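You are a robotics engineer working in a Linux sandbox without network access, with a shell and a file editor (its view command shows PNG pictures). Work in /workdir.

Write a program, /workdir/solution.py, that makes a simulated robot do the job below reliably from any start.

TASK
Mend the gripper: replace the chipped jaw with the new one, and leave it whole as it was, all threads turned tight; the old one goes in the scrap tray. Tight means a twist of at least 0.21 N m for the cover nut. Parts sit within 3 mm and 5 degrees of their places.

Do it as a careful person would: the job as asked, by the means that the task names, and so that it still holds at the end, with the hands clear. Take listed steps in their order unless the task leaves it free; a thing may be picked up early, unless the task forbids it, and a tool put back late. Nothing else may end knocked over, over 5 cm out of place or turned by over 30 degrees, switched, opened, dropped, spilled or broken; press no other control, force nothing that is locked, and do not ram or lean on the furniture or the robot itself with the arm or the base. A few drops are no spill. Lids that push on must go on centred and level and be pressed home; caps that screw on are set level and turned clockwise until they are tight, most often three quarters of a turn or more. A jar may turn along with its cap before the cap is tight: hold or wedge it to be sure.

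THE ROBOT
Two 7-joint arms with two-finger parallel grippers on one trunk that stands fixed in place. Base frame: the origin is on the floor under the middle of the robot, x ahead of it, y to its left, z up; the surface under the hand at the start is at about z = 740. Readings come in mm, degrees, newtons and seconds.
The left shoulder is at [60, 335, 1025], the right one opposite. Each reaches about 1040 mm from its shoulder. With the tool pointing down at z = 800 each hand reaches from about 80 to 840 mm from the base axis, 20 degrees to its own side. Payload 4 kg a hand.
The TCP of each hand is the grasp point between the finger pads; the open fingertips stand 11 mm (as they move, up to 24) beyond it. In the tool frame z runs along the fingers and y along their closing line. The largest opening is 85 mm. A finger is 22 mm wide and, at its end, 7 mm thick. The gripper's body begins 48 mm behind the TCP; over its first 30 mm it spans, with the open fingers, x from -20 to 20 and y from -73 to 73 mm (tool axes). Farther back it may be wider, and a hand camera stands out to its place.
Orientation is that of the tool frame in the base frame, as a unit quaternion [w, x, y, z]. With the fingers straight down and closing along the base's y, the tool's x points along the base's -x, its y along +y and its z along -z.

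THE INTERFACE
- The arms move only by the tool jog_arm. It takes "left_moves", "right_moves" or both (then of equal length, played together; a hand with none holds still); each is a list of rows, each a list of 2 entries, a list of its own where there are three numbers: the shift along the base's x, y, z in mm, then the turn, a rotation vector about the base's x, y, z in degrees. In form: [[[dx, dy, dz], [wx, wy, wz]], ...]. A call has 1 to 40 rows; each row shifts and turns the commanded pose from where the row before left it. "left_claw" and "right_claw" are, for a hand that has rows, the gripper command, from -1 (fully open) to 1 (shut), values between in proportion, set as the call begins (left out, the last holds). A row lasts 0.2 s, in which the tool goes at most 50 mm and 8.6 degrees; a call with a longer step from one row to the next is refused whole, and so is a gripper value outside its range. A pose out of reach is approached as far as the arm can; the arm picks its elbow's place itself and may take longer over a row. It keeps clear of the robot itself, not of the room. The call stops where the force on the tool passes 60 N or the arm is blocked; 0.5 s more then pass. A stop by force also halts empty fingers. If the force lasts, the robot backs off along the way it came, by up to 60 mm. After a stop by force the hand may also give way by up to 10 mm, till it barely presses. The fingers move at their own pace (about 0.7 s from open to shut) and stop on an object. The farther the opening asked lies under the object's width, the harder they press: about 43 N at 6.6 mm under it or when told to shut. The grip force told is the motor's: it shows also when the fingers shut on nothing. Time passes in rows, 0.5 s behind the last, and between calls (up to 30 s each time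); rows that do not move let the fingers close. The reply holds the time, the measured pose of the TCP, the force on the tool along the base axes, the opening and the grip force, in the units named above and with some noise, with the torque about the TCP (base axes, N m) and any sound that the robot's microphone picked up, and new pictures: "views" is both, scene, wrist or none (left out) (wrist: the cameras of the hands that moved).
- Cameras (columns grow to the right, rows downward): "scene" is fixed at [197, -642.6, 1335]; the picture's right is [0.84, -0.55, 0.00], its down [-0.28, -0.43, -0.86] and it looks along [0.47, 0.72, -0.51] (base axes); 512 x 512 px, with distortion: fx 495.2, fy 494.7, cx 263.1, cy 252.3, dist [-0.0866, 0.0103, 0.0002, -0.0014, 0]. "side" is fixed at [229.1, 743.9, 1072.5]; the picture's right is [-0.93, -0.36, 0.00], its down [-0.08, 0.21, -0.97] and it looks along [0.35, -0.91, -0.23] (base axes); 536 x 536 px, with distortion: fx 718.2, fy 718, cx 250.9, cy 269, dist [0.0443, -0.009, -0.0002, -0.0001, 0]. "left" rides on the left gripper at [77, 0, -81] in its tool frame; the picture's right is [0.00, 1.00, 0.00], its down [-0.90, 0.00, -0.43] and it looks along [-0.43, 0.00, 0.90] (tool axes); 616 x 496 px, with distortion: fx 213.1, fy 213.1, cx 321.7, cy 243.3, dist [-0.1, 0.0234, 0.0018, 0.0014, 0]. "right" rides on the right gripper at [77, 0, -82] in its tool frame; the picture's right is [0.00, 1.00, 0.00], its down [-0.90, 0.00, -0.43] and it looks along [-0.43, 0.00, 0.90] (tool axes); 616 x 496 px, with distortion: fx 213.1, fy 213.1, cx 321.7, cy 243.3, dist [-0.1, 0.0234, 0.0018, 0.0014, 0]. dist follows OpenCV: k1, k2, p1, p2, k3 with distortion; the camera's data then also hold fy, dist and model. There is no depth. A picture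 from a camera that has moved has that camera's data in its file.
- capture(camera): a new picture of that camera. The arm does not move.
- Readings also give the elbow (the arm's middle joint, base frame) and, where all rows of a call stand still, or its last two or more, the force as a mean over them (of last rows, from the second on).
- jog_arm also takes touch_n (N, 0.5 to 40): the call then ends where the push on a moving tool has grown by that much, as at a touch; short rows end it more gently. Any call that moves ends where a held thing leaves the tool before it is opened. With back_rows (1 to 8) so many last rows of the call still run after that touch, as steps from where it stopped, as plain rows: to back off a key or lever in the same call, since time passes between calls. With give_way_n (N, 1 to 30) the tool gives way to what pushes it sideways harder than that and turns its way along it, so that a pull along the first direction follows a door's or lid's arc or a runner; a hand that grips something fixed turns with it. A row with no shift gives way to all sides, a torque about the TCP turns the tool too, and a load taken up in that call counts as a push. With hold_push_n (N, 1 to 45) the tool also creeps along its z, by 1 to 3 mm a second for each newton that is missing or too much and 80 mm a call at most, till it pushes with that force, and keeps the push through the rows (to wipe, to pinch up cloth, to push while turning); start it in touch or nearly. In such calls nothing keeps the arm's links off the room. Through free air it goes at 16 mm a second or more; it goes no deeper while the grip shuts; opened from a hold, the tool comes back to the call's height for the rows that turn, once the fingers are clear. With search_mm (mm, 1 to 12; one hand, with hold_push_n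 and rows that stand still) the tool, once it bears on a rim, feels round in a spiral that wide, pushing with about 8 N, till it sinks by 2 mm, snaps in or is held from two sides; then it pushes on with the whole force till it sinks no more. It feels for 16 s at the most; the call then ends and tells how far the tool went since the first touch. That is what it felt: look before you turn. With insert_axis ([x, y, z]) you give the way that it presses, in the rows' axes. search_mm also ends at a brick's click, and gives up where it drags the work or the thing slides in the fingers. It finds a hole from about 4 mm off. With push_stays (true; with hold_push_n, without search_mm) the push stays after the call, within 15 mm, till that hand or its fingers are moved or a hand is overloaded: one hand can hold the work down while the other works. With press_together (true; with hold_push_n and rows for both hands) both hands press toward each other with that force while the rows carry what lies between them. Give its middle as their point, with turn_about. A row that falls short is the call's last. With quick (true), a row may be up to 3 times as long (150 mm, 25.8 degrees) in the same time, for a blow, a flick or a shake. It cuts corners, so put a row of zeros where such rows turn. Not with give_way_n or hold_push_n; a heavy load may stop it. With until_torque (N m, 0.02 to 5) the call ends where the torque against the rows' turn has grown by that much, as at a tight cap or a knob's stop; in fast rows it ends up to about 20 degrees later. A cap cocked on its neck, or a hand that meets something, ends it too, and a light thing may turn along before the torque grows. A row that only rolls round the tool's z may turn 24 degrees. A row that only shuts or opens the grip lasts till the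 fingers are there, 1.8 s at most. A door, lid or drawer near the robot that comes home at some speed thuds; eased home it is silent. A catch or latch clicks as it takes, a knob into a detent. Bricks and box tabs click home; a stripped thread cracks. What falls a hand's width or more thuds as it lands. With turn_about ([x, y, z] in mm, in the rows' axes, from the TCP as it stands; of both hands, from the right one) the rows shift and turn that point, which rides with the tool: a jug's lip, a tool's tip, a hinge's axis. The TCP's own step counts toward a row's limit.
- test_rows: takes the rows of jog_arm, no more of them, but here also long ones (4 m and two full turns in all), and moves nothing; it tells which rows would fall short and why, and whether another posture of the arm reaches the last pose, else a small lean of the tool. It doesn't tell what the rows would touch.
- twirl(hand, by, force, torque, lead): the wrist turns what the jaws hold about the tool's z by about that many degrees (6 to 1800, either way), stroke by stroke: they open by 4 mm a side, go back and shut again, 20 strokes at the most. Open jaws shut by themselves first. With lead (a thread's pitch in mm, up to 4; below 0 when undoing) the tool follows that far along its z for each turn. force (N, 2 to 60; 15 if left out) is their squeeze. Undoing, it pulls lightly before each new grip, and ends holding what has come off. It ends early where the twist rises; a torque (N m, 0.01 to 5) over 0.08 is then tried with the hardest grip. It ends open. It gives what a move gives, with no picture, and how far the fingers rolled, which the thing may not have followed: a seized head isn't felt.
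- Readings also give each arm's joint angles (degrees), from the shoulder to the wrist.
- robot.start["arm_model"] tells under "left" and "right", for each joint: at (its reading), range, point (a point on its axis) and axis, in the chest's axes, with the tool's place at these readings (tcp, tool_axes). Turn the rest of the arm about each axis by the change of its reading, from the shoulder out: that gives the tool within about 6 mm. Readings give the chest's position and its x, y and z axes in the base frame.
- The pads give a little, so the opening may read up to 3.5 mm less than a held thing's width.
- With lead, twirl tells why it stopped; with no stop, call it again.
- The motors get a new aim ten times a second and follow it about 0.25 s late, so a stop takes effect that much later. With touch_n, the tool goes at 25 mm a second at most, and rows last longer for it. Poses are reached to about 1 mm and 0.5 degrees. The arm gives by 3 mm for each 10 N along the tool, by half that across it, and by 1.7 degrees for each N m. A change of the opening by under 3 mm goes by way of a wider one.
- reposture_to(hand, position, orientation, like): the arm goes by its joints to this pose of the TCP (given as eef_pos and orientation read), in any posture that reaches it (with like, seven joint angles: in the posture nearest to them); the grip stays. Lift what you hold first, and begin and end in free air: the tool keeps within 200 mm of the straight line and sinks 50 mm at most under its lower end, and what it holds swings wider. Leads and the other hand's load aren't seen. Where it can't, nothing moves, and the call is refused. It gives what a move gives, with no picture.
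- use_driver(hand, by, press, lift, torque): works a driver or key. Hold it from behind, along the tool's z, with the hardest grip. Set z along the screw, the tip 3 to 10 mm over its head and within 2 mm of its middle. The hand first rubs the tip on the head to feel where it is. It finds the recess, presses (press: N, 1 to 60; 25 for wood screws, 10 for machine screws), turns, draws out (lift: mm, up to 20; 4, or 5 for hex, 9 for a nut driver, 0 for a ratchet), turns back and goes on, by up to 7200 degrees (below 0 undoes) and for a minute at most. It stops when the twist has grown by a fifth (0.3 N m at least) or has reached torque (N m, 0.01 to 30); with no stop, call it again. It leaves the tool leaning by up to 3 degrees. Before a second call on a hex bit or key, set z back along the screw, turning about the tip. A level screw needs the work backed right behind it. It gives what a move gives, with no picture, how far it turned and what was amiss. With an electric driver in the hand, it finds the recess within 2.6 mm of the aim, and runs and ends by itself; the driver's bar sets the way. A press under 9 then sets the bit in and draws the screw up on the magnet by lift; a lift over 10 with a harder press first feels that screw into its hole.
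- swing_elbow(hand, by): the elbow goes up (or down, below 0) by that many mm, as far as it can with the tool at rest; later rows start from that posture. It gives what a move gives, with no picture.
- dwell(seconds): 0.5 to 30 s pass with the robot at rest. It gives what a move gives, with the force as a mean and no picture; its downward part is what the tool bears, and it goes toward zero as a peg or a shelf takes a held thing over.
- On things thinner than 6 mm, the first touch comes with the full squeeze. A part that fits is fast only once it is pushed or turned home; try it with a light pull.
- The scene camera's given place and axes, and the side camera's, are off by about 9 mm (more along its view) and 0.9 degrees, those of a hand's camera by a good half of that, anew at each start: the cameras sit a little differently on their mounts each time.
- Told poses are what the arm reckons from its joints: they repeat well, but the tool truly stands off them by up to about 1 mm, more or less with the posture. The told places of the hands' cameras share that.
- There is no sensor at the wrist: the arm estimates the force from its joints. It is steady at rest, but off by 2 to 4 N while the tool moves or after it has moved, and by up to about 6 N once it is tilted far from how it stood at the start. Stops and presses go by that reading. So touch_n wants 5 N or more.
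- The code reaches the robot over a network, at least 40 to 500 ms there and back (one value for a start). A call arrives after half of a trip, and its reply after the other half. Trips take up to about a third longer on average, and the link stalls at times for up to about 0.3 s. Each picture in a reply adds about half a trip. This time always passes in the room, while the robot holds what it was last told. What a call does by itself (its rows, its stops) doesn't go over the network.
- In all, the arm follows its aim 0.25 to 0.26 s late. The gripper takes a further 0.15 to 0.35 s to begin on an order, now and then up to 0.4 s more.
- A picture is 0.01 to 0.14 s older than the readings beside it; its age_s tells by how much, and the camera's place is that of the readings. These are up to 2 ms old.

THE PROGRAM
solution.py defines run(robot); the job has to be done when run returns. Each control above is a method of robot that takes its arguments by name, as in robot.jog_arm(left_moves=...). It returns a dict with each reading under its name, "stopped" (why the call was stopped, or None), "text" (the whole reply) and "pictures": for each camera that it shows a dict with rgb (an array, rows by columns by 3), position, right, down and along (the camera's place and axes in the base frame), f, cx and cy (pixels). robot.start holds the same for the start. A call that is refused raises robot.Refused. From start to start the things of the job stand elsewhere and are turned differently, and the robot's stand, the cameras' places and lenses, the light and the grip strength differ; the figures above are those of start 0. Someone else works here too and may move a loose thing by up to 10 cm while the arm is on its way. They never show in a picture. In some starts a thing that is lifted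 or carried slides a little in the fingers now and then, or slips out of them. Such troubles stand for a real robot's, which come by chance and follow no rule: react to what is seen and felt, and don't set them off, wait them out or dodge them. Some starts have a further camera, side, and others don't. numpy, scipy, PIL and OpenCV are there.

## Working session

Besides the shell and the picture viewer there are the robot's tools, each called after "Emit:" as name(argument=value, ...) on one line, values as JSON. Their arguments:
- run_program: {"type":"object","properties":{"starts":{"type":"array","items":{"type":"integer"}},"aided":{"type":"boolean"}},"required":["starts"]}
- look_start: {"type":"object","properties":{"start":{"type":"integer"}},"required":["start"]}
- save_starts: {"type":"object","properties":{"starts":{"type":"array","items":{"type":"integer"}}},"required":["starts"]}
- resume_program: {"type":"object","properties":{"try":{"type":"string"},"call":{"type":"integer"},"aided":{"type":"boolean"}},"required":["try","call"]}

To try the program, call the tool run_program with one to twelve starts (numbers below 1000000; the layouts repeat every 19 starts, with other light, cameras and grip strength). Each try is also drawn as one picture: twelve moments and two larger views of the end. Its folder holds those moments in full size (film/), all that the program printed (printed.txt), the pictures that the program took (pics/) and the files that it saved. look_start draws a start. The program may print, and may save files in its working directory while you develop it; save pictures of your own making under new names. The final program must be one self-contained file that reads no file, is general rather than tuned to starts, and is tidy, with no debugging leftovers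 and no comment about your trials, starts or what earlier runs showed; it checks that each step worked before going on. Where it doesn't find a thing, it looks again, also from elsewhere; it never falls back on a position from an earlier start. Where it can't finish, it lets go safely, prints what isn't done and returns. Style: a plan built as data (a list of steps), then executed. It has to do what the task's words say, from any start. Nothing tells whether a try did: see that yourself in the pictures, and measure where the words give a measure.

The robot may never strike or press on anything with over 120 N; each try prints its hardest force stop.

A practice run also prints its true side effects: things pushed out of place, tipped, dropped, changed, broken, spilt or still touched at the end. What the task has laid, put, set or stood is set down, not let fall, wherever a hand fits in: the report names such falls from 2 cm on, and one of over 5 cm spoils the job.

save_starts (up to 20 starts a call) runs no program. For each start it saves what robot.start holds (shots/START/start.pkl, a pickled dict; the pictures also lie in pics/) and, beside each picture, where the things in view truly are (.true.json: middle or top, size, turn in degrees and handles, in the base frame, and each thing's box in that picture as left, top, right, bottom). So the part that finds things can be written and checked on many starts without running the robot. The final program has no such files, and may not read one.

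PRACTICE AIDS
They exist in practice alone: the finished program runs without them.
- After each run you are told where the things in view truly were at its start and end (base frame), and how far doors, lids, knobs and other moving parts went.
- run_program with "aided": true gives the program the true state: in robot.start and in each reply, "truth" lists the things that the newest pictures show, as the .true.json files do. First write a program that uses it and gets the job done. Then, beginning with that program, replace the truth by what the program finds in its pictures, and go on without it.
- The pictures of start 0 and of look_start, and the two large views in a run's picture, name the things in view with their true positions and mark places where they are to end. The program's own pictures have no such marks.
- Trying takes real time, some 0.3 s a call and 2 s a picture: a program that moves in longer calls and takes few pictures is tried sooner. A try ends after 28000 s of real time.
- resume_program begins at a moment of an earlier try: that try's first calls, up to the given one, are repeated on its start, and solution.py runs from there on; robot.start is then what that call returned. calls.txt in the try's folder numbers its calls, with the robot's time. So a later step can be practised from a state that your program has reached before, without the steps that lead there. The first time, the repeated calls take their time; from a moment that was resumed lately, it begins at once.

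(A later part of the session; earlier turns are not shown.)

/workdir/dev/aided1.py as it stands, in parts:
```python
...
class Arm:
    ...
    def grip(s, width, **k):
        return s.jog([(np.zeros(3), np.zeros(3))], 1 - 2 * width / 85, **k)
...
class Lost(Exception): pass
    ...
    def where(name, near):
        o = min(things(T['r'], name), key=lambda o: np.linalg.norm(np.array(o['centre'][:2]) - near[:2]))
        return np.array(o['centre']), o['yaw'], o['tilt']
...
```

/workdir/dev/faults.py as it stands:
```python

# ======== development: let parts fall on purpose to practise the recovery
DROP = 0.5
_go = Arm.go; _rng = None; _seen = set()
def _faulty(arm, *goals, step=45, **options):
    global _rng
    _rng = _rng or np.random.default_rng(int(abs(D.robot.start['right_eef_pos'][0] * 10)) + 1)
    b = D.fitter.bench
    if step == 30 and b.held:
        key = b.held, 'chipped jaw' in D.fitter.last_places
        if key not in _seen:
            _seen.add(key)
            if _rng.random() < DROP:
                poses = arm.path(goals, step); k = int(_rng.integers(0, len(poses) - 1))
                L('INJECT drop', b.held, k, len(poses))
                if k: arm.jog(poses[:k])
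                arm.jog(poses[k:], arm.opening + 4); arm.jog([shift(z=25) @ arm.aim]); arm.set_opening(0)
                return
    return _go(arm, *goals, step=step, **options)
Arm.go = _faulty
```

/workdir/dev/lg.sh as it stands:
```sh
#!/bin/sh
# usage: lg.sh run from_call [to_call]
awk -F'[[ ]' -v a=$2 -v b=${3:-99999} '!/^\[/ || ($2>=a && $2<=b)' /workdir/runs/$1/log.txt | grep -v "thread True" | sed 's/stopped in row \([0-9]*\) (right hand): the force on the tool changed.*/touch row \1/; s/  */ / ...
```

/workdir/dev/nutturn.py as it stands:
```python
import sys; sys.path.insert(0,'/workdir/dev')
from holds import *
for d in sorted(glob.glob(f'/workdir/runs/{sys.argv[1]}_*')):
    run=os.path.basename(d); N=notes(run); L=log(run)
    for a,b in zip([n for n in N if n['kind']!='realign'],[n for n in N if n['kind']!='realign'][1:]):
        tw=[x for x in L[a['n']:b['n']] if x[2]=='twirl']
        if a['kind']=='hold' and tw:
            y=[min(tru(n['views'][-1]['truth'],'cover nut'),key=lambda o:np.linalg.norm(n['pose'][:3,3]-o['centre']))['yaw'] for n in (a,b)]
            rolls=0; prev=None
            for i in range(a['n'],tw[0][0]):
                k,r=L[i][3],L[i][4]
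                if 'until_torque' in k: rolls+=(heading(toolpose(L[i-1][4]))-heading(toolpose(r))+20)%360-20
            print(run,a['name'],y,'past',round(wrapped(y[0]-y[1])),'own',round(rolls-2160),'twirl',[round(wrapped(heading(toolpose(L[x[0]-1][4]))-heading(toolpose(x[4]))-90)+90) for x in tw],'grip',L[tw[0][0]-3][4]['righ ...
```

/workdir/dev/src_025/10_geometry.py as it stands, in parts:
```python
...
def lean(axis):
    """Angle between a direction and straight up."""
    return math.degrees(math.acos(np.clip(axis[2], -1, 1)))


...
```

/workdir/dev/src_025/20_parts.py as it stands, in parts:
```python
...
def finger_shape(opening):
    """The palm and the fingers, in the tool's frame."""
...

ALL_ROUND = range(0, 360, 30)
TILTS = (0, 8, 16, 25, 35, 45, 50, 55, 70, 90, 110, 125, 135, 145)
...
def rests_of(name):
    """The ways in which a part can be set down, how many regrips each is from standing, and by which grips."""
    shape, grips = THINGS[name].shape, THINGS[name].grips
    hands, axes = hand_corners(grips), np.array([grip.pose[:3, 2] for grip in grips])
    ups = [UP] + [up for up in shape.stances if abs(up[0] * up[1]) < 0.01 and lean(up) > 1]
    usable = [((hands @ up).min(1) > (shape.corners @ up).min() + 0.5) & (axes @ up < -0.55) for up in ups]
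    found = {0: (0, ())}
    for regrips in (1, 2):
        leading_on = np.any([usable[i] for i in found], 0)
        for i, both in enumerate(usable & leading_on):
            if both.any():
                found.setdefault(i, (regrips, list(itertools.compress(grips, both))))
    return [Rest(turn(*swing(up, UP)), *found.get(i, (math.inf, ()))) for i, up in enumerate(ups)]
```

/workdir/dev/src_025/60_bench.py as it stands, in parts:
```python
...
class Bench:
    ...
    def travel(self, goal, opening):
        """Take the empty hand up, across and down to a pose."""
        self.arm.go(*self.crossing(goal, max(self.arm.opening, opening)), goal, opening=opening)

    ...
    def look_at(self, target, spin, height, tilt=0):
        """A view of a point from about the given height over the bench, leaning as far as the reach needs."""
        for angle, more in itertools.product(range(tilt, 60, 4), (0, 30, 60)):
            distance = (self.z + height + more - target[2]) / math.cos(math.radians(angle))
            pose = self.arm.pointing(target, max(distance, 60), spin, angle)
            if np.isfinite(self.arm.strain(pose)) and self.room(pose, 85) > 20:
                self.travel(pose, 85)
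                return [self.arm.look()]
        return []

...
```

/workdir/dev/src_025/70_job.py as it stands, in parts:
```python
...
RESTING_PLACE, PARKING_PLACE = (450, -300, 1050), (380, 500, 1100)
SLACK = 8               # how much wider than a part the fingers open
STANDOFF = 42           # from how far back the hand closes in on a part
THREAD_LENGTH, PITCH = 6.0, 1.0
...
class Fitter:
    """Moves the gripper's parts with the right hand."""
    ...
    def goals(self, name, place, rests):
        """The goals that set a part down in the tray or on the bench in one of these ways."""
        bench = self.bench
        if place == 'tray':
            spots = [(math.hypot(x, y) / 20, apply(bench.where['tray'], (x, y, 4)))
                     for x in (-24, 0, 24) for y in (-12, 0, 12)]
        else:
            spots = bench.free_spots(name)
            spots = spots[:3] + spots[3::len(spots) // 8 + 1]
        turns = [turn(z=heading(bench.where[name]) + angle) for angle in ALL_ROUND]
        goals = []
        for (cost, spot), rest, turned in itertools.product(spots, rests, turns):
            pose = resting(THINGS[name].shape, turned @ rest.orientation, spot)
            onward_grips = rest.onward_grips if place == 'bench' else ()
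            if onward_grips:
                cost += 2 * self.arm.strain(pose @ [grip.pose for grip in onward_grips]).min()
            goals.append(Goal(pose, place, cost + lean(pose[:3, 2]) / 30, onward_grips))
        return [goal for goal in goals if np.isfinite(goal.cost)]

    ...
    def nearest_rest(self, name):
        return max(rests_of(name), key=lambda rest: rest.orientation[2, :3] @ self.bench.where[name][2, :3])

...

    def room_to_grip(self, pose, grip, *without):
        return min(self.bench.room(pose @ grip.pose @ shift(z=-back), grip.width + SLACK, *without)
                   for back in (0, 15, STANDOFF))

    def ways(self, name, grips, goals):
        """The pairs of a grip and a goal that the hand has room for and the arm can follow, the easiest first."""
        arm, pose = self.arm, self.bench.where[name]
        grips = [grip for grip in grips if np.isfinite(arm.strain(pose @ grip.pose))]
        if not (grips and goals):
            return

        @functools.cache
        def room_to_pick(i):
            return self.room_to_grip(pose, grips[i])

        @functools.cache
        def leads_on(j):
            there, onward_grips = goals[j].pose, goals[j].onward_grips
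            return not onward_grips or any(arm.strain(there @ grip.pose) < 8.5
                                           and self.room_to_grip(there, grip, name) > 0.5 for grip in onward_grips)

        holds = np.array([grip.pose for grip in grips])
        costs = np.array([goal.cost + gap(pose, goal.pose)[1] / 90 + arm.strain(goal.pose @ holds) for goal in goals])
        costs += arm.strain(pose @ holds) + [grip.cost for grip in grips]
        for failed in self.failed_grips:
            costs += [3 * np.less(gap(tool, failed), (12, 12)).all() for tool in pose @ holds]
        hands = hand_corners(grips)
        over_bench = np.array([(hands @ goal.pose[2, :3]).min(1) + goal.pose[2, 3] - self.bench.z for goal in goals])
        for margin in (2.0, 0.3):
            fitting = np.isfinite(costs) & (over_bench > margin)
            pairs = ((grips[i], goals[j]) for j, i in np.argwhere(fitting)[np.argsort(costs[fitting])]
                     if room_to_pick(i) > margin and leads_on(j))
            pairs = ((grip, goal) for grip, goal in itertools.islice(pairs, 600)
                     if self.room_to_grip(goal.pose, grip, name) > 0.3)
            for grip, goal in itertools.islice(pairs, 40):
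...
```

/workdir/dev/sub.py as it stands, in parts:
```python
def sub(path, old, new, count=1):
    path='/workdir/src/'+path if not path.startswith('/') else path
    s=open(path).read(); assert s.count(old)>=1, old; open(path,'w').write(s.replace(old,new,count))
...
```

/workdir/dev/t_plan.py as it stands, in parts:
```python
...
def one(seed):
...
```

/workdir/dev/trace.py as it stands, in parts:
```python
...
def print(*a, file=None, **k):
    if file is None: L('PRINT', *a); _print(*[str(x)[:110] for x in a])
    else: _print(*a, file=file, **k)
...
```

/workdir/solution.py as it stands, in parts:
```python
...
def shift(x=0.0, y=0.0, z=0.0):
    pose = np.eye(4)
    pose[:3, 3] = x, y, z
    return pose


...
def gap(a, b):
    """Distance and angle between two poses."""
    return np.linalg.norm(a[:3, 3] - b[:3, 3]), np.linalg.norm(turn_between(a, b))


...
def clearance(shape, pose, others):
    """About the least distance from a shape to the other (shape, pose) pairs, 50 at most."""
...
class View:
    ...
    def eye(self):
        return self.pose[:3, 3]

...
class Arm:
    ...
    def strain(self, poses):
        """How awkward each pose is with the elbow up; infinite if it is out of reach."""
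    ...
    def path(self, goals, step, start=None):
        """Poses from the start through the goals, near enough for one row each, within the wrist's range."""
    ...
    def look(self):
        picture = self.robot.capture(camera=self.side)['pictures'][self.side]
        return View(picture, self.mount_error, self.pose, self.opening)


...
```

```bash
cd /workdir && timeout 280 python dev/t_plan.py 180 > my/plan_before.txt 2>&1; python - <<'E'
import sys; sys.path.insert(0, 'dev')
from sub import sub
sub('70_job.py', "cost += 2 * self.arm.strain(pose @ [grip.pose for grip in onward_grips]).min()", "cost += 2 * self.effort(pose @ [grip.pose for grip in onward_grips]).min()")
sub('70_job.py', """    def room_to_grip(self""", '''    def effort(self, tools):
        """The arm's strain in each of some gripping poses; infinite if it can't close in on it from behind."""
        return np.where(np.isfinite(self.arm.strain(tools @ shift(z=-STANDOFF))), self.arm.strain(tools), np.inf)

    def failures(self, tool):
        """How often a grip in about this pose has just failed."""
        return sum(np.less(gap(tool, failed), (12, 12)).all() for failed in self.failed_grips)

    def room_to_grip(self''')
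sub('70_job.py', """        grips = [grip for grip in grips if np.isfinite(arm.strain(pose @ grip.pose))]
""", """        grips = [grip for grip in grips
                 if np.isfinite(self.effort(pose @ grip.pose)) and self.failures(pose @ grip.pose) < 3]
""")
sub('70_job.py', "any(arm.strain(there @ grip.pose) < 8.5", "any(self.effort(there @ grip.pose) < 8.5")
sub('70_job.py', "/ 90 + arm.strain(goal.pose @ holds) for goal", "/ 90 + self.effort(goal.pose @ holds) for goal")
sub('70_job.py', """        costs += arm.strain(pose @ holds) + [grip.cost for grip in grips]
        for failed in self.failed_grips:
            costs += [3 * np.less(gap(tool, failed), (12, 12)).all() for tool in pose @ holds]
""", """        costs += self.effort(pose @ holds) + [grip.cost + 3 * self.failures(pose @ grip.pose) for grip in grips]
""")
E
dev/build.sh; awk 'length > 120' solution.py; timeout 280 python dev/t_plan.py 180 > my/plan_after.txt 2>&1; cut -c1-150 my/plan_before.txt | grep -v "'wedge', 180"; diff my/plan_before.txt my/plan_after.txt | cut -c1-170
```

```text
1683 solution.py
('first nut', 59, ('0',)) 20 
('first nut', 59, ('59', '0')) 1 
('first nut', 90, ('0',)) 7 
('first nut', 90, ('59', '0')) 11 
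('first nut', 180, ('180', '90', '0')) 4 
('first nut', 180, ('90', '0')) 17 
('new jaw', 92, ('0',)) 9 
('new jaw', 92, ('92', '0')) 3 
('new jaw', 92, ('92r', '0')) 1 
('new jaw', 100, ('0',)) 12 
('new jaw', 100, ('100', '0')) 13 
('new jaw', 110, ('0',)) 8 
('new jaw', 110, ('110', '0')) 14 
('wedge', 65, ('0',)) 8 
('wedge', 65, ('69', '0')) 1 
('wedge', 69, ('0',)) 3 
('wedge', 69, ('69', '0')) 2 
('wedge', 90, ('0',)) 2 
('wedge', 90, ('90', '0')) 5 
('wedge', 90, ('90r', '0')) 1 
('wedge', 128, ('128', '69', '0')) 1 
('wedge', 128, ('128r', '69', '0')) 1 
('wedge', 128, ('69', '0')) 11 
('wedge', 133, ('128', '69', '0')) 3 
('wedge', 133, ('128r', '69', '0')) 1 
('wedge', 133, ('69', '0')) 6 
12
10,11c10,11
< ('new jaw', 100, ('0',)) 12 
< ('new jaw', 100, ('100', '0')) 13 
---
> ('new jaw', 100, ('0',)) 11 
> ('new jaw', 100, ('100', '0')) 14 
19c19,20
< ('wedge', 90, ('90', '0')) 5 
---
> ('wedge', 90, ('90', '0')) 4 
> ('wedge', 90, ('90', '90', '90', '90', '90', '90')) 1 [(125, [502.0, -198.0], 33)]
31c32
< 12
---
> 20
```

```bash
cd /workdir && python - <<'E' 2>&1 | cut -c1-220
import sys; sys.path.insert(0, 'dev')
import t_plan; from t_plan import *
print([(round(lean(r.orientation[:3,2])), r.regrips, len(r.onward_grips)) for r in rests_of('wedge')])
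cw = Fitter.choose_way
def traced(f, name, place):
    p = f.bench.where[name]; r = f.nearest_rest(name)
    print('at', p[:3,3].round(), 'axis', p[:3,2].round(2), [(round(float(f.effort(p@g.pose)),1), round(f.room_to_grip(p,g),1), round(f.room_to_grip(p,g,name),1)) for g in r.onward_grips if np.isfinite(f.effort(p@g.pose))][:5])
    return cw(f, name, place)
Fitter.choose_way = traced
print(one(125))
E
```

```text
[(0, 0, 0), (69, 1, 428), (128, 2, 34), (90, 1, 28), (180, inf, 0), (90, 1, 28), (128, 2, 34), (69, 1, 428)]
at [ 502. -198.  751.] axis [0.72 0.69 0.  ] [(3.5, np.float64(-30.4), np.float64(-30.4)), (3.5, np.float64(-30.2), np.float64(-30.2)), (3.5, np.float64(-31.4), np.float64(-31.4)), (3.5, np.float64(-30.4), np.float64(-30
at [ 493. -197.  751.] axis [0.97 0.24 0.  ] [(3.5, np.float64(-4.6), np.float64(1.7)), (3.5, np.float64(-4.3), np.float64(4.2)), (3.5, np.float64(-3.6), np.float64(5.8))]
at [ 493. -197.  751.] axis [0.97 0.24 0.  ] [(3.5, np.float64(-4.6), np.float64(1.7)), (3.5, np.float64(-4.3), np.float64(4.2)), (3.5, np.float64(-3.6), np.float64(5.8))]
at [ 493. -197.  751.] axis [0.97 0.24 0.  ] [(3.5, np.float64(-4.6), np.float64(1.7)), (3.5, np.float64(-4.3), np.float64(4.2)), (3.5, np.float64(-3.6), np.float64(5.8))]
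at [ 493. -197.  751.] axis [0.97 0.24 0.  ] [(3.5, np.float64(-4.6), np.float64(1.7)), (3.5, np.float64(-4.3), np.float64(4.2)), (3.5, np.float64(-3.6), np.float64(5.8))]
at [ 493. -197.  751.] axis [0.97 0.24 0.  ] [(3.5, np.float64(-4.6), np.float64(1.7)), (3.5, np.float64(-4.3), np.float64(4.2)), (3.5, np.float64(-3.6), np.float64(5.8))]
('wedge', 90, ('90', '90', '90', '90', '90', '90'), 125, [502.0, -198.0], 33, 11)
```

```bash
cd /workdir && python - <<'E'
import sys; sys.path.insert(0, 'dev')
from sub import sub
sub('70_job.py', "SLACK = 8               # how much wider than a part the fingers open\n", "")
sub('20_parts.py', "ALL_ROUND = range", "SLACK = 8               # how much wider than a part the fingers open\nALL_ROUND = range")
sub('20_parts.py', """    usable = [((hands @ up).min(1) > (shape.corners @ up).min() + 0.5) & (axes @ up < -0.55) for up in ups]
""", """    gaps = np.array([clearance(shape, np.eye(4), [(finger_shape(round(grip.width + SLACK)), grip.pose)])
                     for grip in grips])
    usable = [(gaps > 0.4) & ((hands @ up).min(1) > (shape.corners @ up).min() + 0.5) & (axes @ up < -0.55)
              for up in ups]
""")
E
dev/build.sh; python - <<'E'
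import sys, time; sys.path.insert(0, 'dev')
import solution as S, final_v2 as O
for n in ('first nut', 'wedge', 'new jaw', 'chipped jaw', 'cover'):
    for M in (O, S):
        t = time.time(); r = M.rests_of(n); print(n, sorted({(round(M.lean(x.orientation[:3,2])), x.regrips, len(x.onward_grips)) for x in r}), round(time.time() - t, 1))
E
timeout 400 python dev/t_plan.py 180 > my/plan_after.txt 2>&1; diff my/plan_before.txt my/plan_after.txt | cut -c1-150
```

```text
1686 solution.py
first nut [(0, 0, 0), (59, 1, 122), (90, 1, 36), (180, 2, 12)] 0.0
first nut [(0, 0, 0), (59, 1, 122), (90, 1, 36), (180, 2, 12)] 1.1
wedge [(0, 0, 0), (69, 1, 428), (90, 1, 28), (128, 2, 34), (180, inf, 0)] 0.0
wedge [(0, 0, 0), (69, 1, 234), (90, 1, 8), (128, 2, 19), (180, inf, 0)] 1.3
new jaw [(0, 0, 0), (92, 1, 18), (100, 1, 14), (110, 1, 8)] 0.0
new jaw [(0, 0, 0), (92, 1, 18), (100, 1, 14), (110, 1, 8)] 0.3
chipped jaw [(0, 0, 0), (92, 1, 18), (100, 1, 14), (113, inf, 0)] 0.0
chipped jaw [(0, 0, 0), (92, 1, 18), (100, 1, 14), (113, inf, 0)] 0.3
cover [(0, 0, 0)] 0.0
cover [(0, 0, 0)] 0.3
10,11c10,11
< ('new jaw', 100, ('0',)) 12 
< ('new jaw', 100, ('100', '0')) 13 
---
> ('new jaw', 100, ('0',)) 11 
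> ('new jaw', 100, ('100', '0')) 14 
31c31
< 12
---
> 19
```

```bash
cd /workdir && python - <<'E'
import sys; sys.path.insert(0, 'dev')
from sub import sub
sub('60_bench.py', """                self.travel(pose, 85)
                return [self.arm.look()]
""", """                # A view from where the hand gets to will do as well.
                with contextlib.suppress(Setback):
                    self.travel(pose, 85)
                return [self.arm.look()]
""")
E
dev/build.sh && cp solution.py dev/final_v3.py && sed -i 's/^DROP = .*/DROP = 0.3/' dev/faults.py && dev/build.sh dev/trace.py dev/faults.py
```

```text
1688 solution.py
1776 solution.py
```

Emit:
run_program(starts=[1020,1021,1022,1023,1024,1025,1026,1031], aided=true)

```text
start 1020: the program ran to its end; ended at 1619 s after 684 calls; force stops 0; side effects: none; picture: runs/029_start1020/film.png
truly, at the start (base frame, mm): gripper jaw middle [590.0, -15.0, 829.0], turned 90.0 degrees; new jaw middle [489.0, -208.0, 777.0], turned 10.0 degrees; gripper cover middle [590.0, -50.0, 824.0], turned -90.0 degrees; cover nut middle [546.0, -50.0, 830.0], turned -90.0 degrees; cover nut middle [634.0, -50.0, 830.0], turned -90.0 degrees; chipped jaw middle [590.0, -85.0, 829.0], turned -90.0 degrees; scrap top [610.0, 250.0, 744.0], turned -90.0 degrees; scrap tray middle [610.0, 250.0, 757.0], turned -90.0 degrees
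truly, at the end (base frame, mm): gripper jaw middle [590.0, -15.0, 829.0], turned 90.0 degrees; new jaw middle [590.0, -86.0, 829.0], turned -90.0 degrees; drive wedge middle [590.0, -50.0, 802.0], turned 90.0 degrees; gripper cover middle [590.0, -50.0, 824.0], turned -90.0 degrees; cover nut middle [546.0, -50.0, 830.0], turned -106.0 degrees; cover nut middle [634.0, -50.0, 830.0], turned -102.0 degrees; chipped jaw middle [610.0, 252.0, 755.0], turned -32.0 degrees; scrap top [610.0, 250.0, 744.0], turned -90.0 degrees
Setback: the wedge slipped out of the fingers.
Setback: the chipped jaw slipped out of the fingers.
Setback: the wedge slipped out of the fingers.
Setback: the cover slipped out of the fingers.
Setback: the first nut slipped out of the fingers.
The gripper is mended.

start 1021: the program ran to its end; ended at 1314 s after 547 calls; force stops 0; side effects: none; picture: runs/029_start1021/film.png
truly, at the start (base frame, mm): gripper jaw middle [590.0, -165.0, 829.0], turned 90.0 degrees; new jaw middle [626.0, -405.0, 777.0], turned -29.0 degrees; gripper cover middle [590.0, -200.0, 824.0], turned -90.0 degrees; cover nut middle [546.0, -200.0, 830.0], turned -90.0 degrees; cover nut middle [634.0, -200.0, 830.0], turned -90.0 degrees; chipped jaw middle [590.0, -235.0, 829.0], turned -90.0 degrees; scrap top [610.0, 100.0, 744.0], turned -90.0 degrees; scrap tray middle [610.0, 100.0, 757.0], turned -90.0 degrees
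truly, at the end (base frame, mm): gripper jaw middle [590.0, -165.0, 829.0], turned 90.0 degrees; new jaw middle [590.0, -235.0, 829.0], turned -90.0 degrees; drive wedge middle [590.0, -200.0, 802.0], turned -90.0 degrees; gripper cover middle [590.0, -199.0, 824.0], turned -90.0 degrees; cover nut middle [546.0, -200.0, 830.0], turned -121.0 degrees; cover nut middle [634.0, -200.0, 830.0], turned -85.0 degrees; chipped jaw middle [598.0, 97.0, 781.0], turned -89.0 degrees; scrap top [610.0, 100.0, 744.0], turned -90.0 degrees
Setback: the cover slipped out of the fingers.
Setback: the arm stopped on its way (stopped in row 7 (right hand): the held thing left the tool; the commande
The gripper is mended.

start 1022: the program ran to its end; ended at 1211 s after 444 calls; force stops 0; side effects: none; picture: runs/029_start1022/film.png
truly, at the start (base frame, mm): gripper jaw middle [640.0, -15.0, 829.0], turned 90.0 degrees; new jaw middle [643.0, -282.0, 777.0], turned -57.0 degrees; gripper cover middle [640.0, -50.0, 824.0], turned -90.0 degrees; cover nut middle [596.0, -50.0, 830.0], turned -90.0 degrees; cover nut middle [684.0, -50.0, 830.0], turned -90.0 degrees; chipped jaw middle [640.0, -85.0, 829.0], turned -90.0 degrees; scrap top [660.0, 250.0, 744.0], turned -90.0 degrees; scrap tray middle [660.0, 250.0, 757.0], turned -90.0 degrees
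truly, at the end (base frame, mm): gripper jaw middle [640.0, -15.0, 829.0], turned 90.0 degrees; new jaw middle [643.0, -282.0, 777.0], turned -57.0 degrees; drive wedge middle [640.0, -50.0, 802.0], turned -90.0 degrees; gripper cover middle [458.0, -15.0, 753.0], turned -77.0 degrees; cover nut middle [519.0, -110.0, 750.0], turned -72.0 degrees; cover nut middle [511.0, -27.0, 750.0], turned -31.0 degrees; chipped jaw middle [640.0, -85.0, 829.0], turned -90.0 degrees; scrap top [660.0, 250.0, 744.0], turned -90.0 degrees
Setback: the second nut slipped out of the fingers.
Setback: the cover slipped out of the fingers.
Setback: the fingers did not get hold of the cover.
Setback: the fingers did not get hold of the cover.
Setback: the fingers did not get hold of the cover.
Setback: the fingers did not get hold of the cover.
Setback: the fingers did not get hold of the cover.
Setback: the fingers did not get hold of the cover.
Setback: the fingers did not get hold of the cover.
Setback: the fingers did not get hold of the cover.
Setback: the fingers did not get hold of the cover.
Setback: the fingers did not get hold of the cover.
Setback: the fingers did not get hold of the cover.
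Setback: the fingers did not get hold of the cover.
Setback: the fingers did not get hold of the cover.
Setback: the fingers did not get hold of the cover.
Setback: the fingers did not get hold of the cover.
Not done: lift off the cover; take out the drive wedge; put the chipped jaw in the scrap tray; see that the good jaw is

start 1023: the program ran to its end; ended at 1512 s after 635 calls; force stops 0; side effects: none; picture: runs/029_start1023/film.png
truly, at the start (base frame, mm): gripper jaw middle [590.0, -15.0, 829.0], turned 90.0 degrees; new jaw middle [533.0, -239.0, 777.0], turned -45.0 degrees; gripper cover middle [590.0, -50.0, 824.0], turned -90.0 degrees; cover nut middle [546.0, -50.0, 830.0], turned -90.0 degrees; cover nut middle [634.0, -50.0, 830.0], turned -90.0 degrees; chipped jaw middle [590.0, -85.0, 829.0], turned -90.0 degrees; scrap top [610.0, 250.0, 744.0], turned -90.0 degrees; scrap tray middle [610.0, 250.0, 757.0], turned -90.0 degrees
truly, at the end (base frame, mm): gripper jaw middle [590.0, -15.0, 829.0], turned 90.0 degrees; new jaw middle [590.0, -85.0, 829.0], turned -90.0 degrees; drive wedge middle [590.0, -50.0, 802.0], turned 89.0 degrees; gripper cover middle [590.0, -50.0, 824.0], turned -90.0 degrees; cover nut middle [546.0, -50.0, 830.0], turned -106.0 degrees; cover nut middle [634.0, -50.0, 830.0], turned -105.0 degrees; chipped jaw middle [617.0, 297.0, 768.0], turned -85.0 degrees; scrap top [610.0, 264.0, 744.0], turned -89.0 degrees
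Setback: the arm stopped on its way (stopped in row 13 (right hand): the held thing left the tool; the command
Setback: the arm stopped on its way (stopped in row 13 (right hand): the held thing left the tool; the command
Setback: the wedge slipped out of the fingers.
Setback: the second nut slipped out of the fingers.
Setback: the second nut slipped out of the fingers.
The gripper is mended.

start 1024: the program ran to its end; ended at 1018 s after 345 calls; force stops 0; side effects: none; picture: runs/029_start1024/film.png
truly, at the start (base frame, mm): gripper jaw middle [590.0, -15.0, 829.0], turned 90.0 degrees; new jaw middle [546.0, 93.0, 777.0], turned 50.0 degrees; gripper cover middle [590.0, -50.0, 824.0], turned -90.0 degrees; cover nut middle [546.0, -50.0, 830.0], turned -90.0 degrees; cover nut middle [634.0, -50.0, 830.0], turned -90.0 degrees; chipped jaw middle [590.0, -85.0, 829.0], turned -90.0 degrees; scrap top [610.0, 250.0, 744.0], turned -90.0 degrees; scrap tray middle [610.0, 250.0, 757.0], turned -90.0 degrees
truly, at the end (base frame, mm): gripper jaw middle [590.0, -15.0, 829.0], turned 90.0 degrees; new jaw middle [546.0, 93.0, 777.0], turned 50.0 degrees; drive wedge middle [590.0, -50.0, 802.0], turned -90.0 degrees; gripper cover middle [590.0, -50.0, 824.0], turned -90.0 degrees; cover nut middle [220.0, 82.0, 753.0], turned -123.0 degrees; cover nut middle [634.0, -50.0, 830.0], turned -90.0 degrees; chipped jaw middle [590.0, -85.0, 829.0], turned -90.0 degrees; scrap top [610.0, 250.0, 744.0], turned -90.0 degrees
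Setback: the first nut slipped out of the fingers.
Setback: the first nut is not to be seen.
Setback: the first nut is not to be seen.
Not done: unscrew the first cover nut; unscrew the second cover nut; lift off the cover; take out the drive wedge; put t

start 1025: the program ran to its end; ended at 1812 s after 749 calls; force stops 0; side effects: gr cover was dropped, not set down; gr nut1 was dropped, not set down; gr wedge was dropped, not set down; picture: runs/029_start1025/film.png
truly, at the start (base frame, mm): gripper jaw middle [590.0, -65.0, 829.0], turned 90.0 degrees; new jaw middle [426.0, -308.0, 777.0], turned -110.0 degrees; drive wedge middle [590.0, -100.0, 802.0], turned -90.0 degrees; gripper cover middle [590.0, -100.0, 824.0], turned -90.0 degrees; cover nut middle [546.0, -100.0, 830.0], turned -90.0 degrees; cover nut middle [634.0, -100.0, 830.0], turned -90.0 degrees; chipped jaw middle [590.0, -135.0, 829.0], turned -90.0 degrees; scrap top [610.0, 200.0, 744.0], turned -90.0 degrees; scrap tray middle [610.0, 200.0, 757.0], turned -90.0 degrees; leaflet middle [835.0, -57.0, 873.0], turned -92.0 degrees
truly, at the end (base frame, mm): gripper jaw middle [590.0, -65.0, 829.0], turned 90.0 degrees; new jaw middle [590.0, -134.0, 829.0], turned -90.0 degrees; drive wedge middle [590.0, -100.0, 802.0], turned -90.0 degrees; gripper cover middle [590.0, -99.0, 824.0], turned -90.0 degrees; cover nut middle [546.0, -100.0, 830.0], turned -73.0 degrees; cover nut middle [634.0, -100.0, 830.0], turned -37.0 degrees; chipped jaw middle [597.0, 175.0, 781.0], turned -120.0 degrees; scrap top [610.0, 200.0, 744.0], turned -90.0 degrees
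Setback: the second nut slipped out of the fingers.
Setback: the cover slipped out of the fingers.
Setback: the wedge slipped out of the fingers.
Setback: the fingers did not get hold of the second nut.
Setback: the arm stopped on its way (stopped in row 7 (right hand): the held thing left the tool; the commande
Setback: the first nut slipped out of the fingers.
The gripper is mended.

start 1026: the program ran to its end; ended at 1662 s after 722 calls; force stops 0; side effects: none; picture: runs/029_start1026/film.png
truly, at the start (base frame, mm): gripper jaw middle [590.0, -65.0, 829.0], turned 90.0 degrees; new jaw middle [728.0, -86.0, 777.0], turned 87.0 degrees; gripper cover middle [590.0, -100.0, 824.0], turned -90.0 degrees; cover nut middle [546.0, -100.0, 830.0], turned -90.0 degrees; cover nut middle [634.0, -100.0, 830.0], turned -90.0 degrees; chipped jaw middle [590.0, -135.0, 829.0], turned -90.0 degrees; scrap top [610.0, 200.0, 744.0], turned -90.0 degrees; scrap tray middle [610.0, 200.0, 757.0], turned -90.0 degrees
truly, at the end (base frame, mm): gripper jaw middle [590.0, -65.0, 829.0], turned 90.0 degrees; new jaw middle [590.0, -135.0, 829.0], turned -90.0 degrees; drive wedge middle [590.0, -100.0, 802.0], turned -90.0 degrees; gripper cover middle [589.0, -100.0, 824.0], turned -90.0 degrees; cover nut middle [546.0, -100.0, 830.0], turned -84.0 degrees; cover nut middle [634.0, -100.0, 830.0], turned -100.0 degrees; chipped jaw middle [597.0, 175.0, 781.0], turned -119.0 degrees; scrap top [610.0, 200.0, 744.0], turned -90.0 degrees
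Setback: the first nut slipped out of the fingers.
Setback: the cover slipped out of the fingers.
Setback: the new jaw slipped out of the fingers.
Setback: the wedge slipped out of the fingers.
Setback: the first nut slipped out of the fingers.
The gripper is mended.

start 1031: the program ran to its end; ended at 1509 s after 623 calls; force stops 0; side effects: none; picture: runs/029_start1031/film.png
truly, at the start (base frame, mm): gripper jaw middle [690.0, -165.0, 829.0], turned 90.0 degrees; new jaw middle [585.0, -99.0, 777.0], turned 7.0 degrees; gripper cover middle [690.0, -200.0, 824.0], turned -90.0 degrees; cover nut middle [646.0, -200.0, 830.0], turned -90.0 degrees; cover nut middle [734.0, -200.0, 830.0], turned -90.0 degrees; chipped jaw middle [690.0, -235.0, 829.0], turned -90.0 degrees; scrap top [710.0, 100.0, 744.0], turned -90.0 degrees; scrap tray middle [710.0, 100.0, 757.0], turned -90.0 degrees
truly, at the end (base frame, mm): gripper jaw middle [690.0, -165.0, 829.0], turned 90.0 degrees; new jaw middle [690.0, -234.0, 829.0], turned -90.0 degrees; gripper cover middle [689.0, -200.0, 824.0], turned -90.0 degrees; cover nut middle [646.0, -200.0, 830.0], turned -132.0 degrees; cover nut middle [734.0, -200.0, 830.0], turned -74.0 degrees; chipped jaw middle [711.0, 100.0, 781.0], turned -150.0 degrees; scrap top [710.0, 100.0, 744.0], turned -90.0 degrees
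Setback: the first nut slipped out of the fingers.
Setback: the second nut slipped out of the fingers.
Setback: the wedge slipped out of the fingers.
The gripper is mended.
```

```bash
cd /workdir && cat dev/odd.sh && ls && ls runs 2>/dev/null | tail -5
```

```text
#!/bin/sh
# what was unusual in each try of a batch
cd /workdir; for d in runs/$1_*; do r=$(basename $d); echo == $r; dev/lg.sh $r 18 | grep -E "search_mm|LOWERED.*False|SEARCH|credence|reach|PRINT Set|crack|LOCATED.*tilt [1-9]" | sed "s/jog_arm .*insert_axis'\]/search/; s/ T \[[^]]*\]//" | cut -c1-120 | head -${2:-14}; done
python dev/nutturn.py $1 | grep -o "past [-0-9]*" | cut -c6- | sort -n | tr '\n' ' '
dev
my
pics
runs
shots
solution.py
src
start0
029_start1023
029_start1024
029_start1025
029_start1026
029_start1031
```

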